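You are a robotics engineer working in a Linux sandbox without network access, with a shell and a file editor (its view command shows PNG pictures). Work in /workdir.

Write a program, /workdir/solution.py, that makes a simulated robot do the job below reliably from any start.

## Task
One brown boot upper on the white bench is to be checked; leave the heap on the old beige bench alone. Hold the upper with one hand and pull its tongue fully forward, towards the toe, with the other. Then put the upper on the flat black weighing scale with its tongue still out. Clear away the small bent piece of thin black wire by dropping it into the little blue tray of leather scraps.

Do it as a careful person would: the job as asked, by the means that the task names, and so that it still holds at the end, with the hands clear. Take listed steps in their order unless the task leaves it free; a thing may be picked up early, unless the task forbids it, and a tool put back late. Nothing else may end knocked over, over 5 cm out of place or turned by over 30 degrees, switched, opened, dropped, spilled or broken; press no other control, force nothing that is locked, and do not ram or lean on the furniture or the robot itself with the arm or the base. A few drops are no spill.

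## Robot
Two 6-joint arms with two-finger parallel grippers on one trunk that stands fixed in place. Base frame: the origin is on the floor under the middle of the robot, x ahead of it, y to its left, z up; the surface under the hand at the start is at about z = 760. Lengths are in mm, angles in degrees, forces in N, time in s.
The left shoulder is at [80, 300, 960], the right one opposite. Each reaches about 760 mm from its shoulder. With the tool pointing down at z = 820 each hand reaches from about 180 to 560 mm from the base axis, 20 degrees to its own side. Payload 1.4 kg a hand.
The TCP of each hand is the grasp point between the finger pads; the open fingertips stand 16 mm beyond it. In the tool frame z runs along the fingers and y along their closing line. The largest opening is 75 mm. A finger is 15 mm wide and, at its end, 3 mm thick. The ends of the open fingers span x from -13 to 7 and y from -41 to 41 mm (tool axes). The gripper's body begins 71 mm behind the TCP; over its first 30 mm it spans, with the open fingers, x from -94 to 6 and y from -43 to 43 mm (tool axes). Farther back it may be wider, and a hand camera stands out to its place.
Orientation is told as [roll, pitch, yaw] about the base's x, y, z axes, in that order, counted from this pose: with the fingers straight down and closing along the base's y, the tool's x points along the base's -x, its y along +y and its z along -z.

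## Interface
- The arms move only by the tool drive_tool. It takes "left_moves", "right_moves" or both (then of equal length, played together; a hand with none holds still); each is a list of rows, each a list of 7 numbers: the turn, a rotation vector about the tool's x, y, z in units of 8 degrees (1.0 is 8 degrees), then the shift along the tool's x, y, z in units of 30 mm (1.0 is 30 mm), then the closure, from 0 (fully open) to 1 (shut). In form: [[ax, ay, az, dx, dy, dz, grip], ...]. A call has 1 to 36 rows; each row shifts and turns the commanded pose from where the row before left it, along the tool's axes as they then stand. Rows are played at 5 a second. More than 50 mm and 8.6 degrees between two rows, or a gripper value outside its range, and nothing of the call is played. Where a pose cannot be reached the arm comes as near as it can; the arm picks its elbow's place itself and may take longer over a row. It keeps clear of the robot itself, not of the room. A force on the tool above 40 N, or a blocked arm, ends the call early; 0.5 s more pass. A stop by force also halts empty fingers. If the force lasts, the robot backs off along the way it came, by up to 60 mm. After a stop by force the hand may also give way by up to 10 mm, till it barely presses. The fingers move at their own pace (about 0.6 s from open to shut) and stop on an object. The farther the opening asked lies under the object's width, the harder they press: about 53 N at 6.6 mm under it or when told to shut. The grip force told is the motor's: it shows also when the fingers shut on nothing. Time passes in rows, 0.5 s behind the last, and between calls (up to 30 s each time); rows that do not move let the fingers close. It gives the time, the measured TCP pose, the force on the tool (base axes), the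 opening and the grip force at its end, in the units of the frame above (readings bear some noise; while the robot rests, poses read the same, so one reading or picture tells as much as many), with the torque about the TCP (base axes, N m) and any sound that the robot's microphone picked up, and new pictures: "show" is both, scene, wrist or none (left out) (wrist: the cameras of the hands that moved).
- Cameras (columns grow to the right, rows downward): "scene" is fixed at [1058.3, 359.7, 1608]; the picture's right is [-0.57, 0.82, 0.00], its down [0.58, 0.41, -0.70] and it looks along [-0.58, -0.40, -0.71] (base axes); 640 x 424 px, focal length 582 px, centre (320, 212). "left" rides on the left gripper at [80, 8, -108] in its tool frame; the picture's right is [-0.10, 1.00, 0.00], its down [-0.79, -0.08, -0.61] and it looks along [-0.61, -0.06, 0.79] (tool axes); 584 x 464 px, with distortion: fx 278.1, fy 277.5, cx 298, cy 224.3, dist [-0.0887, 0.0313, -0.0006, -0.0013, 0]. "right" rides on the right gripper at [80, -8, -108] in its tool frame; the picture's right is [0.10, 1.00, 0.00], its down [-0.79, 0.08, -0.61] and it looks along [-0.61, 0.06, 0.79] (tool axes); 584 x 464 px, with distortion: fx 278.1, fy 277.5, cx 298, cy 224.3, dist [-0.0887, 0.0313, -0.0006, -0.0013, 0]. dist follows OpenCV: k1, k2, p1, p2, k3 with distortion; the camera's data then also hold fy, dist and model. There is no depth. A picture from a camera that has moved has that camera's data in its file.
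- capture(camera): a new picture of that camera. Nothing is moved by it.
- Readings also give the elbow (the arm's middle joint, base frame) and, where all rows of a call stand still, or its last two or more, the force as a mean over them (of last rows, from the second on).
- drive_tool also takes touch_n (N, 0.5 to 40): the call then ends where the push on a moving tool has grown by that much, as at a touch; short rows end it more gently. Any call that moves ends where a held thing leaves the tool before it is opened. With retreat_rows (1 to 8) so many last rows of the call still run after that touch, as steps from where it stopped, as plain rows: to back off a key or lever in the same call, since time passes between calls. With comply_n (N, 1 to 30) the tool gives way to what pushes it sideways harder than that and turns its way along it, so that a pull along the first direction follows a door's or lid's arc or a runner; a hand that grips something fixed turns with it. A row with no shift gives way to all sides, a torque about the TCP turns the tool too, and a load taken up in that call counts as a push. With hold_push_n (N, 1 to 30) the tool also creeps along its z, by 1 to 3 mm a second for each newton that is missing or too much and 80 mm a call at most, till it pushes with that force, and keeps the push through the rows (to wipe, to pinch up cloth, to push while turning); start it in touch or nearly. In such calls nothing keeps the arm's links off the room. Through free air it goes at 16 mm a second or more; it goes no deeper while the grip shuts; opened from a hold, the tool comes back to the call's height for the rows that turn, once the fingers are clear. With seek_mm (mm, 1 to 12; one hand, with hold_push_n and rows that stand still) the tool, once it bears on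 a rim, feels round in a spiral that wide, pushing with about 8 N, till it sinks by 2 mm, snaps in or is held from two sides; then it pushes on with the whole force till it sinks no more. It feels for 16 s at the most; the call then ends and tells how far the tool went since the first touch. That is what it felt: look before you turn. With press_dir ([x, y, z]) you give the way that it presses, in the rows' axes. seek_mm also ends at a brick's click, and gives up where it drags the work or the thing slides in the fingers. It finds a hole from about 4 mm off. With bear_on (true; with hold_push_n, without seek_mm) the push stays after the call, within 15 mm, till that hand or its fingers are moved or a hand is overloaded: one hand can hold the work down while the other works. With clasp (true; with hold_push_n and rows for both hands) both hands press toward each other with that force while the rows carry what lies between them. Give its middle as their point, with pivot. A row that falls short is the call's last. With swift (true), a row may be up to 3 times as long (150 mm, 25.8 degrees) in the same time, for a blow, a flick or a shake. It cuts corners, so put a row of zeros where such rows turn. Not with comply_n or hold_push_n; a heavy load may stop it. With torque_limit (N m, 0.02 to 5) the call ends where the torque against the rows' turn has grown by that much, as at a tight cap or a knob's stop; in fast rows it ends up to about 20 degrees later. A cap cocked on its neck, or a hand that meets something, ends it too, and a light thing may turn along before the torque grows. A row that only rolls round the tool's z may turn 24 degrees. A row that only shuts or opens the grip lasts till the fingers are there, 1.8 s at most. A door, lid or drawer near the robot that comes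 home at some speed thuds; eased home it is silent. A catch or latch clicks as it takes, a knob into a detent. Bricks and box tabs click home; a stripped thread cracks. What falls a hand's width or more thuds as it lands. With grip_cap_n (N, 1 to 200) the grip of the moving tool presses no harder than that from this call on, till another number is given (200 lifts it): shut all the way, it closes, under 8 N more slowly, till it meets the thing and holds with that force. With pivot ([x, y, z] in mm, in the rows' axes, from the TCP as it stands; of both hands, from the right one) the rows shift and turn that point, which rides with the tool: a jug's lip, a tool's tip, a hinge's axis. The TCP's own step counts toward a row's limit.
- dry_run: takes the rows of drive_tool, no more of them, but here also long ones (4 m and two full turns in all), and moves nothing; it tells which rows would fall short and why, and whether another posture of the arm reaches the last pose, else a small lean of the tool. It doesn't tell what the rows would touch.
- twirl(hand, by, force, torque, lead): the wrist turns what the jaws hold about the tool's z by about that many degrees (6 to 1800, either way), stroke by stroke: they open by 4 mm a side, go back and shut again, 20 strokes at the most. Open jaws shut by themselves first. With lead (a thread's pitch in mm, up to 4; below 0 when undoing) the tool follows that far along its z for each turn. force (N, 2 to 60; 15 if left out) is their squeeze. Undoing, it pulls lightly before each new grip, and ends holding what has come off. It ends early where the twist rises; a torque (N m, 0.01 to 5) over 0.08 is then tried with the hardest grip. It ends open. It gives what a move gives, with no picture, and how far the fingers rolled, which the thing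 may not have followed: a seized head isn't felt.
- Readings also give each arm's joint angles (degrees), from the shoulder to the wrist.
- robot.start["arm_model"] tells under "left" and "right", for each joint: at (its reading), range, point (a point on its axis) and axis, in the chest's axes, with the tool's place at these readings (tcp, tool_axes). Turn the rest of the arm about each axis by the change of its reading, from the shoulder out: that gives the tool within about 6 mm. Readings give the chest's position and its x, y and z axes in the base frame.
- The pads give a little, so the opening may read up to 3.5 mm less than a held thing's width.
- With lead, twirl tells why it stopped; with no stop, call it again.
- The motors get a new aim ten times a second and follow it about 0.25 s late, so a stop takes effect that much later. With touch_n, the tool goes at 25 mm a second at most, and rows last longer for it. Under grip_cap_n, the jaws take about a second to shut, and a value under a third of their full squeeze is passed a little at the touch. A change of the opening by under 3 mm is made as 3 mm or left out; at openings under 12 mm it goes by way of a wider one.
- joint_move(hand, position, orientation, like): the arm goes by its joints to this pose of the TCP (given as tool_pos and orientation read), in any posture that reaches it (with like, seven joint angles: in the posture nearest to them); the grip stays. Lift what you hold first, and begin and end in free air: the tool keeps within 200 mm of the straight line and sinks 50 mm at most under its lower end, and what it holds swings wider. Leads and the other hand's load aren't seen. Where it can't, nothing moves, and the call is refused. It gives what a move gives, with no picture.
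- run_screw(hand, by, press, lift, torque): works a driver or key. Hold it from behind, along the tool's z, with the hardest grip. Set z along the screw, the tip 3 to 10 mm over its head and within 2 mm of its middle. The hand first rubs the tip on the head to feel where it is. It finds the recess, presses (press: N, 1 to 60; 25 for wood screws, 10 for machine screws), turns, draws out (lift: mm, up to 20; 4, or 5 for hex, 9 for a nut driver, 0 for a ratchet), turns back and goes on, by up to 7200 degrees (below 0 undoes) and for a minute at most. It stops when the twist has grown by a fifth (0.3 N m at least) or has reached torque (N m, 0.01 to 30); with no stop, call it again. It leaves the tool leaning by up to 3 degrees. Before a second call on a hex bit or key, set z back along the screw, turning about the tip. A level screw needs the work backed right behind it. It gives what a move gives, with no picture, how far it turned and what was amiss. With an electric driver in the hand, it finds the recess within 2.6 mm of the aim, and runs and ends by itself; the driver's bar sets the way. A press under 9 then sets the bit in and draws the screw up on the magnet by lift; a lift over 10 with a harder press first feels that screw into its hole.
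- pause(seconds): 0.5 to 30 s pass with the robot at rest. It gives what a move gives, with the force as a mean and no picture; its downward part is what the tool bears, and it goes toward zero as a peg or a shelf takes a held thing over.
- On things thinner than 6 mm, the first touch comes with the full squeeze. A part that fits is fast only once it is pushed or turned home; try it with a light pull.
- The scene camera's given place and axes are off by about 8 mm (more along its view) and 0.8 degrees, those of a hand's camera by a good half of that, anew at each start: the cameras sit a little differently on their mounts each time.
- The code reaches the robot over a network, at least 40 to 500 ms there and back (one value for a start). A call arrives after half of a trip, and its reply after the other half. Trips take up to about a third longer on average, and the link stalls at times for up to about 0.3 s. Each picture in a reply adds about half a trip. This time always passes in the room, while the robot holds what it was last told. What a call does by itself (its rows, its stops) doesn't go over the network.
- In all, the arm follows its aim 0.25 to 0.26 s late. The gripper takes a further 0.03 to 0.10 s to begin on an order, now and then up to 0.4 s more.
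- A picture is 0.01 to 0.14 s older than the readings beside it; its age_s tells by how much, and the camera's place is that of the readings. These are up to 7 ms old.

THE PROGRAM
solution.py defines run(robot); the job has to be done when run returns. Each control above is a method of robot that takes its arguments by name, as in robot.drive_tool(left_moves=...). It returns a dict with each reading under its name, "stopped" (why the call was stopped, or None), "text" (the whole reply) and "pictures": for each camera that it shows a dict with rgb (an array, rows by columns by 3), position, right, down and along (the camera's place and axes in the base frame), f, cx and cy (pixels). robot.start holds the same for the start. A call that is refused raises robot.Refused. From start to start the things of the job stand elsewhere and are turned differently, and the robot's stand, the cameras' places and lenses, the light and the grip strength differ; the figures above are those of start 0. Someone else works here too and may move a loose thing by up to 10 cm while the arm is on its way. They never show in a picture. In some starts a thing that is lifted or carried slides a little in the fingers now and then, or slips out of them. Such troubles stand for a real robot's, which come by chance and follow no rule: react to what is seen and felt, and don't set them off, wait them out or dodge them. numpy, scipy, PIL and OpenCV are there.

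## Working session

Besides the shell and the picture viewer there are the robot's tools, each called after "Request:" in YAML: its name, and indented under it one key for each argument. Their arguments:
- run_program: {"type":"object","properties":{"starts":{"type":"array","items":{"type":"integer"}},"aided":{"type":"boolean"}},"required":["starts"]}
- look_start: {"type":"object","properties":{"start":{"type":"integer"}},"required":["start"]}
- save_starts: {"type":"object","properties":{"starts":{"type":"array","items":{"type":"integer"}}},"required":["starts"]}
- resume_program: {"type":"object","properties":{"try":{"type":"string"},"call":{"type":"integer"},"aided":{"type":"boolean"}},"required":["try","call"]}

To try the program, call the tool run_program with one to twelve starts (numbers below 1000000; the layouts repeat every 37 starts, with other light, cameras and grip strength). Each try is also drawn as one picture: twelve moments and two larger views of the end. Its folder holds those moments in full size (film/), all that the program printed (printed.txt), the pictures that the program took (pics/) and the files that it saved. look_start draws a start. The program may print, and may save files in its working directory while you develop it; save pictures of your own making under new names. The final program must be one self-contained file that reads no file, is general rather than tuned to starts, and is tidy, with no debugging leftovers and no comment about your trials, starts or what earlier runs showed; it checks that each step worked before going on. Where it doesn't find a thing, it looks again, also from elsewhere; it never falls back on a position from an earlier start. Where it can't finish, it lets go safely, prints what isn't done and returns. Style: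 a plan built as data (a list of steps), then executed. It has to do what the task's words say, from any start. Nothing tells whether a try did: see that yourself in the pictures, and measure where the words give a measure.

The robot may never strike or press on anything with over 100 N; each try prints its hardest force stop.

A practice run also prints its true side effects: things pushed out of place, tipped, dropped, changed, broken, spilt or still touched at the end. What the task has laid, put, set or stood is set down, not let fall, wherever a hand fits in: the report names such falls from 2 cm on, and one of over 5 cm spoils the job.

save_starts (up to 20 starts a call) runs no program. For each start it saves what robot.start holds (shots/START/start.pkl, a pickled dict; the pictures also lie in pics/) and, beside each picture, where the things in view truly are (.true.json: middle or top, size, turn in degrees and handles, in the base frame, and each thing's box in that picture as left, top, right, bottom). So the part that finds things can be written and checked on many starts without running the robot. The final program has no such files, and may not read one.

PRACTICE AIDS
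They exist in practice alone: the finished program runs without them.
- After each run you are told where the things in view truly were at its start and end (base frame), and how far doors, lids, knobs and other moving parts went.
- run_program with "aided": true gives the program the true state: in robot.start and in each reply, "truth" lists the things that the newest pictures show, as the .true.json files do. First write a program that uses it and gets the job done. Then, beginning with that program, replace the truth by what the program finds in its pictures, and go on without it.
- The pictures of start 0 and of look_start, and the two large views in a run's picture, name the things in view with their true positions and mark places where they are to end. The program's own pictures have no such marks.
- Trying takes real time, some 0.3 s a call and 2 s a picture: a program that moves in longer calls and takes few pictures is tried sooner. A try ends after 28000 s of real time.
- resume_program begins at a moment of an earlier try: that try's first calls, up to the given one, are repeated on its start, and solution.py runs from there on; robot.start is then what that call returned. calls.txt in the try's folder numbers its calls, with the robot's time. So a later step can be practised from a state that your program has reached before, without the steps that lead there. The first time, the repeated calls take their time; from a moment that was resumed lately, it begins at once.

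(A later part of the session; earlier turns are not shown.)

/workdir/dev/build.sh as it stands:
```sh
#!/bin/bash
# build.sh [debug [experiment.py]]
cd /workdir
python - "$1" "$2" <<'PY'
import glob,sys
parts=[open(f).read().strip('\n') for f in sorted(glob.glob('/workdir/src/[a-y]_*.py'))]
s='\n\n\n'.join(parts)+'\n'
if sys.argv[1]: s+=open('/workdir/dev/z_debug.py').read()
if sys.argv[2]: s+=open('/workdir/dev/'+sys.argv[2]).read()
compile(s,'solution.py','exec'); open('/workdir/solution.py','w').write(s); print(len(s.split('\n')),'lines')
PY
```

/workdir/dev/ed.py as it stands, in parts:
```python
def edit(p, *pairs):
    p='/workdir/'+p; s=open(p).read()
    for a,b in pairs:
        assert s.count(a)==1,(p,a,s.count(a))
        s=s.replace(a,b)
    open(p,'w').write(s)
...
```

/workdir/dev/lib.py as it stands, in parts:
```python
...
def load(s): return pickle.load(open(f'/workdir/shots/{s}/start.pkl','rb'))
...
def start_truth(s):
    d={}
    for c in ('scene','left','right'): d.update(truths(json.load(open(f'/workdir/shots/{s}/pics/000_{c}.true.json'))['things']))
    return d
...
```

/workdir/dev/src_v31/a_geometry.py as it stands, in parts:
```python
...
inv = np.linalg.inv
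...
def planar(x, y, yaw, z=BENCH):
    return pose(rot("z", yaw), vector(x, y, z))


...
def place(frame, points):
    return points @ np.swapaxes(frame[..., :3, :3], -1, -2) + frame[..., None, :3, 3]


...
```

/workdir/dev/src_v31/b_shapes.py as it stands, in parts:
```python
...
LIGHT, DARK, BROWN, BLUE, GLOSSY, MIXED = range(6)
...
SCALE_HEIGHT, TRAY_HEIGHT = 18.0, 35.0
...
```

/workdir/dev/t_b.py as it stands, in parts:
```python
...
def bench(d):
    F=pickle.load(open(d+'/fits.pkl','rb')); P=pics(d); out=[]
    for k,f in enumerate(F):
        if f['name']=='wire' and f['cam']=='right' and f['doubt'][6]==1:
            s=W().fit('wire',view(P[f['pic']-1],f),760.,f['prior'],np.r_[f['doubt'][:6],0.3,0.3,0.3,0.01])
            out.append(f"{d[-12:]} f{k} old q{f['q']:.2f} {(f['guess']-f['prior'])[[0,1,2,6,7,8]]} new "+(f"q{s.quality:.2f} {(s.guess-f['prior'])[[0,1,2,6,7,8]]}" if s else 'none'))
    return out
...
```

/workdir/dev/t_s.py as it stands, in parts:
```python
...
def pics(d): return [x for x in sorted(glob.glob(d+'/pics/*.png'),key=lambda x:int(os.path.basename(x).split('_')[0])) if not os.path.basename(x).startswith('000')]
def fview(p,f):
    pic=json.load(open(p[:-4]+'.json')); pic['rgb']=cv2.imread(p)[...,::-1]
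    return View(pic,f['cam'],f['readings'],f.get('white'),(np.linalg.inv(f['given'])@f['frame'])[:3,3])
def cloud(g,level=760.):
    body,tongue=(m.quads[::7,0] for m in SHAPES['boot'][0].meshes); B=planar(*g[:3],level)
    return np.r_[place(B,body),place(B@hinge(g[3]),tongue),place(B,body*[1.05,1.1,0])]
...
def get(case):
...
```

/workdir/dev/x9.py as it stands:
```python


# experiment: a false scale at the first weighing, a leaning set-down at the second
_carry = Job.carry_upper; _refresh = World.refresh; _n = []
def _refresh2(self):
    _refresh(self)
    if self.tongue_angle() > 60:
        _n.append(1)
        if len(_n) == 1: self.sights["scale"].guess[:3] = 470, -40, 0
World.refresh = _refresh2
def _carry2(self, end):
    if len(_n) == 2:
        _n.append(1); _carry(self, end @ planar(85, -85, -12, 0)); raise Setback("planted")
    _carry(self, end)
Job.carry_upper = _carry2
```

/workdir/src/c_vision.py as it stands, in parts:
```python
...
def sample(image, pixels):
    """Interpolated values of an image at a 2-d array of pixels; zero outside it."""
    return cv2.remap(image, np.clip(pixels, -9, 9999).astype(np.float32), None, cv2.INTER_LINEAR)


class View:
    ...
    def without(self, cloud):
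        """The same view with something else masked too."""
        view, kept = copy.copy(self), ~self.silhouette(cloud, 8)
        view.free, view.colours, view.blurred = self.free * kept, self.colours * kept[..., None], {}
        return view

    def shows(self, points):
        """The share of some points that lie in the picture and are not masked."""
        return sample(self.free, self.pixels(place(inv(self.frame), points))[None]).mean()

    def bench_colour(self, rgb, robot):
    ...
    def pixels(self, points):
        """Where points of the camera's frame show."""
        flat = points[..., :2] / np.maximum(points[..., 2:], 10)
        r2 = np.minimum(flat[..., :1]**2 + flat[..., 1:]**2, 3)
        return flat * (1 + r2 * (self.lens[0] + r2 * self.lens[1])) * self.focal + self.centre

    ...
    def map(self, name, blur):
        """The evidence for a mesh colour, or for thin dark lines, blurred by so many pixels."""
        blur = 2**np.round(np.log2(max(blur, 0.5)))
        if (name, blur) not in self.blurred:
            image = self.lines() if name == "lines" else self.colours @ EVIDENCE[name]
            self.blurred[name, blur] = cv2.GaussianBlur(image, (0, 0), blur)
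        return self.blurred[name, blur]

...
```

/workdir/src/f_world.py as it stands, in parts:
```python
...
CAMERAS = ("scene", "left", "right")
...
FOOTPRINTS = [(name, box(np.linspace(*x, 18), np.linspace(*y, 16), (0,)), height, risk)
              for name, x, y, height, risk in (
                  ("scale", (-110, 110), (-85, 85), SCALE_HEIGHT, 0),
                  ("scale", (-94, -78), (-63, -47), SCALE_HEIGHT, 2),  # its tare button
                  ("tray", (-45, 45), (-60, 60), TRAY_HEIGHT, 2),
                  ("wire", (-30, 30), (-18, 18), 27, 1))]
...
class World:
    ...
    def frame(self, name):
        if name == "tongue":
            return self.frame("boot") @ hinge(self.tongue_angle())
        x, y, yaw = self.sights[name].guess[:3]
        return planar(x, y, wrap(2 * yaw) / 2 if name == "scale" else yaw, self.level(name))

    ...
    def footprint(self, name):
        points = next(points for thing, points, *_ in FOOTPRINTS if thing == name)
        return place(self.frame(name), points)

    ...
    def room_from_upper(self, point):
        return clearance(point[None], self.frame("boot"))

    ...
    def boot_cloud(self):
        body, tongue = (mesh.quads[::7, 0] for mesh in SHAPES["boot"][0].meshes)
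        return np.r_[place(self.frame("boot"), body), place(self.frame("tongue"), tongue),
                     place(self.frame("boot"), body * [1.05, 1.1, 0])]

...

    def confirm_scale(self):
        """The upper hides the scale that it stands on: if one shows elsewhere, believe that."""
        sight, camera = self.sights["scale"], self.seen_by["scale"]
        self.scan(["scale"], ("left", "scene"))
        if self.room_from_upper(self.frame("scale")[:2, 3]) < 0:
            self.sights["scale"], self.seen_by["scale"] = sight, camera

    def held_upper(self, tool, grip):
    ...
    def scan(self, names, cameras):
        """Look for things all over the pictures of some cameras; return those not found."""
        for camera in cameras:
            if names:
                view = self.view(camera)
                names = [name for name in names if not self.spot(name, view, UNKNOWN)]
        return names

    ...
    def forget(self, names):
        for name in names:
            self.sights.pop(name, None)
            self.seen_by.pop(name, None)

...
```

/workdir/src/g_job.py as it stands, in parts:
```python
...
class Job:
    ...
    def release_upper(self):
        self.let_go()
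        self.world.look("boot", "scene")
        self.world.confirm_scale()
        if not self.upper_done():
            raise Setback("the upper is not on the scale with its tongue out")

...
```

View /workdir/viz/a.png

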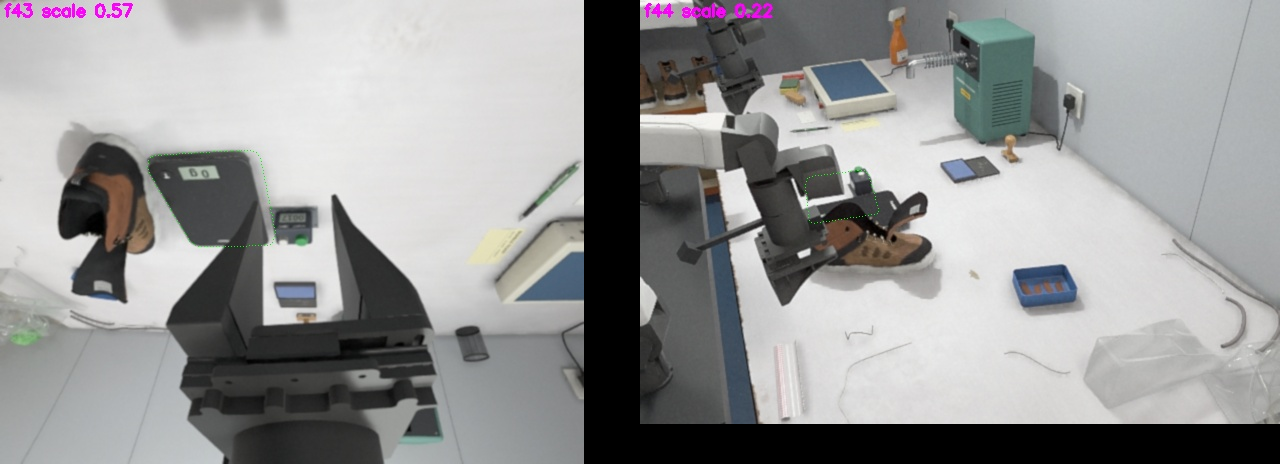

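```bash
cd /workdir/dev; python - <<'PY'
from ed import edit
edit('src/c_vision.py',
('''    def shows(self, points):
        """The share of some points that lie in the picture and are not masked."""
        return sample(self.free, self.pixels(place(inv(self.frame), points))[None]).mean()
''','''    def shows(self, points, colour=None):
        """The share of some points that show unmasked and, if one is given, in a colour."""
        image = self.free if colour is None else self.colours[..., colour]
        return sample(image, self.pixels(place(inv(self.frame), points))[None]).mean()
'''))
edit('src/f_world.py',
('''    def confirm_scale(self):
        """The upper hides the scale that it stands on: if one shows elsewhere, believe that."""
        sight, camera = self.sights["scale"], self.seen_by["scale"]
        self.scan(["scale"], ("left", "scene"))
        if self.room_from_upper(self.frame("scale")[:2, 3]) < 0:
            self.sights["scale"], self.seen_by["scale"] = sight, camera
''','''    def sees_pan(self, camera):
        """Whether a camera sees the scale's black pan beside the upper, and not the bare bench."""
        shift = self.arms.bias.get(camera, self.scene_bias)[:3]
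        view = self.view(camera).without(self.boot_cloud() - shift)
        pan = self.footprint("scale") + [0, 0, SCALE_HEIGHT] - shift
        return view.shows(pan, DARK) > 0.02 + 0.3 * view.shows(pan)
'''))
edit('src/g_job.py',
('''        self.world.confirm_scale()
''','''        if not any(map(self.world.sees_pan, CAMERAS)):
            self.world.forget(["scale"])
'''))
PY
cat > t_p.py <<'EOF'
from t_s import *
import re
for d in sorted(glob.glob('/workdir/runs/029*')+glob.glob('/workdir/runs/03[01456]*')):
    F=pickle.load(open(d+'/fits.pkl','rb')); L=open(d+'/log.txt').read(); P=pics(d)
    for m in re.finditer(r'release_upper\n.*?f(\d+) boot/scene',L,re.S):
        k=int(m.group(1)); f=F[k]
        tgt=np.array(re.findall(r'carry_upper \[(.*?)\]',L[:m.start()])[-1].split(),float)
        S=planar(tgt[0],tgt[1],tgt[2]+20)@planar(-18,0,0,0); o=[]
        for g in [f]+[g for g in F[k+1:k+2] if g['cam']=='left']:
            sh=g['prior'][4:7]; v=fview(P[g['pic']-1],g).without(cloud(f['guess'],f['level'])-sh)
            pan=place(S,FOOTPRINTS[0][1])+[0,0,18]-sh
            o.append(f"{g['cam'][0]} {v.shows(pan,DARK):.2f}/{v.shows(pan):.2f}{'' if v.shows(pan,DARK)>.02+.3*v.shows(pan) else ' NO'}")
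        T=start_truth(int(d.split('start')[1])%37)['scale']
        print(d[-12:],'off %.0f'%np.hypot(*(S[:2,3]-T[:2])),*o,end=' | ')
EOF
export OMP_NUM_THREADS=1 OPENBLAS_NUM_THREADS=1; python t_p.py
```

```text
029_start186 off 2 s 0.18/0.26 | 029_start187 off 4 s 0.16/0.19 | 029_start188 off 4 s 0.13/0.15 | 029_start189 off 4 s 0.06/0.11 | 029_start190 off 10 s 0.10/0.11 | 029_start191 off 21 s 0.08/0.10 | 029_start202 off 12 s 0.08/0.12 | 029_start208 off 16 s 0.20/0.23 | 029_start216 off 2 s 0.16/0.18 | 029_start217 off 8 s 0.17/0.24 | 030_start193 off 0 s 0.04/0.04 | 030_start194 off 9 s 0.14/0.16 | 030_start195 off 10 s 0.15/0.28 | 030_start196 off 17 s 0.12/0.14 | 030_start197 off 4 s 0.19/0.22 | 030_start198 off 18 s 0.20/0.27 | 030_start199 off 19 s 0.13/0.13 | 030_start200 off 14 s 0.19/0.21 | 030_start201 off 4 s 0.16/0.22 | 030_start203 off 6 s 0.12/0.17 | 030_start224 off 1 s 0.05/0.10 | 031_start204 off 8 s 0.17/0.19 | 031_start205 off 11 s 0.15/0.20 | 031_start206 off 5 s 0.15/0.20 | 031_start207 off 11 s 0.13/0.20 | 031_start209 off 4 s 0.00/0.00 NO | 031_start210 off 5 s 0.09/0.10 | 031_start211 off 7 s 0.17/0.19 | 031_start212 off 10 s 0.08/0.11 | 031_start229 off 13 s 0.03/0.08 NO | 031_start237 off 13 s 0.17/0.21 | 034_start267 off 259 s 0.00/0.13 NO | 035_start206 off 6 s 0.15/0.19 l 0.06/0.17 NO | 035_start267 off 35 s 0.01/0.01 NO l 0.10/0.28 NO | 036_start215 off 256 s 0.00/0.16 NO l 0.02/0.18 NO | 036_start215 off 13 s 0.03/0.05 NO l 0.13/0.22 | 036_start267 off 206 s 0.00/0.17 NO l 0.01/0.20 NO | 
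```

```bash
cd /workdir/dev; python - <<'PY'
from ed import edit
edit('src/f_world.py',('0.02 + 0.3 * view.shows(pan)','0.01 + 0.2 * view.shows(pan)'))
edit('src/g_job.py',('''        if not any(map(self.world.sees_pan, CAMERAS)):''','''        if not (self.world.sees_pan("scene") or self.world.sees_pan("left")):'''))
PY
cd ..; awk 'length>100{print FILENAME": "FNR}' src/*.py; dev/build.sh debug x9.py
```

```text
1785 lines
```

Request:
run_program:
  starts: [267]
  aided: false

```text
start 267: the program ran to its end; ended at 300 s after 181 calls; force stops 0; side effects: none; picture: runs/037_start267/film.png
truly, at the start (base frame, mm): boot upper middle [568.0, -128.0, 827.0], turned 71.0 degrees; boot tongue middle [570.0, -126.0, 869.0], turned to -0.0 degrees (shut 0.0, open 75.0); kitchen scale pan top [536.0, 160.0, 778.0], turned -90.0 degrees; bent wire tie middle [409.0, -240.0, 774.0], turned 171.0 degrees; scrap tray middle [803.0, -272.0, 777.0], turned 76.0 degrees; strip of arrow stickers middle [263.0, -295.0, 764.0], its own corners [[248.0, -206.0, 760.0], [232.0, -380.0, 760.0], [275.0, -384.0, 771.0], [291.0, -210.0, 771.0]], 89% lying open; count key middle [560.0, 315.0, 816.0], slid to -0.0 (shut 0.0, open 6.0); zero key middle [560.0, 283.0, 816.0], slid to -0.0 (shut 0.0, open 6.0); kitchen scale tare button middle [432.0, 105.0, 779.0], slid to -0.0 (shut 0.0, open 2.0); kitchen scale middle [518.0, 160.0, 769.0], turned -90.0 degrees; long white string middle [369.0, -436.0, 761.0]
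truly, at the end (base frame, mm): boot upper middle [551.0, 150.0, 845.0], turned -17.0 degrees; boot tongue middle [624.0, 127.0, 889.0], turned to 75.0 degrees (shut 0.0, open 75.0); kitchen scale pan top [536.0, 160.0, 778.0], turned -90.0 degrees; bent wire tie middle [825.0, -285.0, 777.0], turned 124.0 degrees; scrap tray middle [803.0, -272.0, 777.0], turned 76.0 degrees; strip of arrow stickers middle [263.0, -295.0, 764.0], its own corners [[248.0, -206.0, 760.0], [232.0, -380.0, 760.0], [275.0, -384.0, 771.0], [291.0, -210.0, 771.0]], 89% lying open; long white string middle [369.0, -436.0, 761.0]; kitchen scale tare button middle [432.0, 105.0, 779.0], slid to -0.0 (shut 0.0, open 2.0); kitchen scale middle [518.0, 160.0, 769.0], turned -90.0 degrees; mobile phone middle [344.0, -640.0, 765.0], turned -88.0 degrees
truly, parts that move: boot tongue turns from 0 (shut) to 75 (open) degrees: -0 at the start, -0 to 75 on the way, 75 at the end; count key slides from 0 (shut) to 6 (open) mm: -0 at the start, -0 to -0 on the way, -0 at the end; zero key slides from 0 (shut) to 6 (open) mm: -0 at the start, -0 to -0 on the way, -0 at the end; kitchen scale tare button slides from 0 (shut) to 2 (open) mm: -0 at the start, -0 to -0 on the way, -0 at the end
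Setback in 'leave it there with its tongue out': the upper is not on the scale with its tongue out.
All steps are done and checked.
```

```bash
cd /workdir/runs; sed -n '/^weigh_upper/,/^pick_wire/p' 037_start267/log.txt | grep -E 'scale/|^[a-z!]|boot/scene.*h-?[0-9]+ *$' | cut -c1-70 | tr -s ' ' | tr '\n' ';'; cd /workdir; cp -r src dev/src_v37; dev/build.sh; md5sum solution.py
```

```text
weigh_upper; f30 scale/scene q0.12 NO [520 161 -181 0] b[2.2 0.0 -0.0] ;carry_upper [488 -40 -20]; f33 boot/scene q0.70 [544 -101 -40 75] b[2.2 -0.9 -3.1] h25 ; f34 boot/scene q0.63 [546 -93 -43 75] b[2.2 -0.2 0.7] h43 ; f35 boot/scene q0.63 [574 -52 -16 75] b[2.2 0.7 -1.1] h57 ; f36 boot/scene q0.66 [587 -39 -3 75] b[2.2 0.9 -0.9] h49 ; f37 boot/scene q0.70 [553 -28 -5 75] b[2.2 -0.9 -1.4] h39 ; f38 boot/scene q0.69 [550 -34 -7 75] b[2.2 -0.2 -0.1] h47 ; f39 boot/scene q0.58 [497 -38 -18 75] b[2.2 -0.5 -0.6] h44 ; f40 boot/scene q0.60 [495 -38 -21 75] b[2.2 1.4 1.5] h18 ;release_upper;let_go;!! Setback the upper is not on the scale with its tongue out;recover;survey; f46 scale/scene q0.22 NO [503 282 -96 0] b[2.2 0.0 -0.0] ; f49 scale/left q0.71 [522 141 180 -0] b[3.7 -2.4 -0.2] ; f50 scale/scene q0.07 NO [524 159 181 -0] b[2.2 0.0 -0.0] ;hold_upper;take_upper left [-72 32 115] z[0.84 0.13 -0.52];shut_on boot left; f57 boot/scene q0.67 [502 -27 -24 75] b[2.2 1.5 -0.6] h1 ;weigh_upper; f58 scale/scene q0.11 NO [523 154 181 -0] b[2.2 0.0 -0.0] ;carry_upper [540 141 -20]; f61 boot/scene q0.66 [491 -26 -26 75] b[2.2 -0.9 -1.5] h10 ; f62 boot/scene q0.63 [502 -25 -24 75] b[2.2 -0.8 -2.1] h24 ; f63 boot/scene q0.71 [602 25 -7 75] b[2.2 2.3 0.6] h58 ; f64 boot/scene q0.69 [663 88 3 75] b[2.2 -0.2 -0.3] h50 ; f65 boot/scene q0.73 [631 115 -3 75] b[2.2 0.3 -0.9] h35 ; f66 boot/scene q0.76 [632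 116 -3 75] b[2.2 0.6 0.4] h50 ; f67 boot/scene q0.67 [539 140 -20 75] b[2.2 0.5 0.4] h44 ; f68 boot/scene q0.73 [551 141 -20 75] b[2.2 0.8 2.4] h18 ;release_upper;let_go;pick_wire;1702 lines
fb3c905b7300cedc78a9adea9288dd67  solution.py
```

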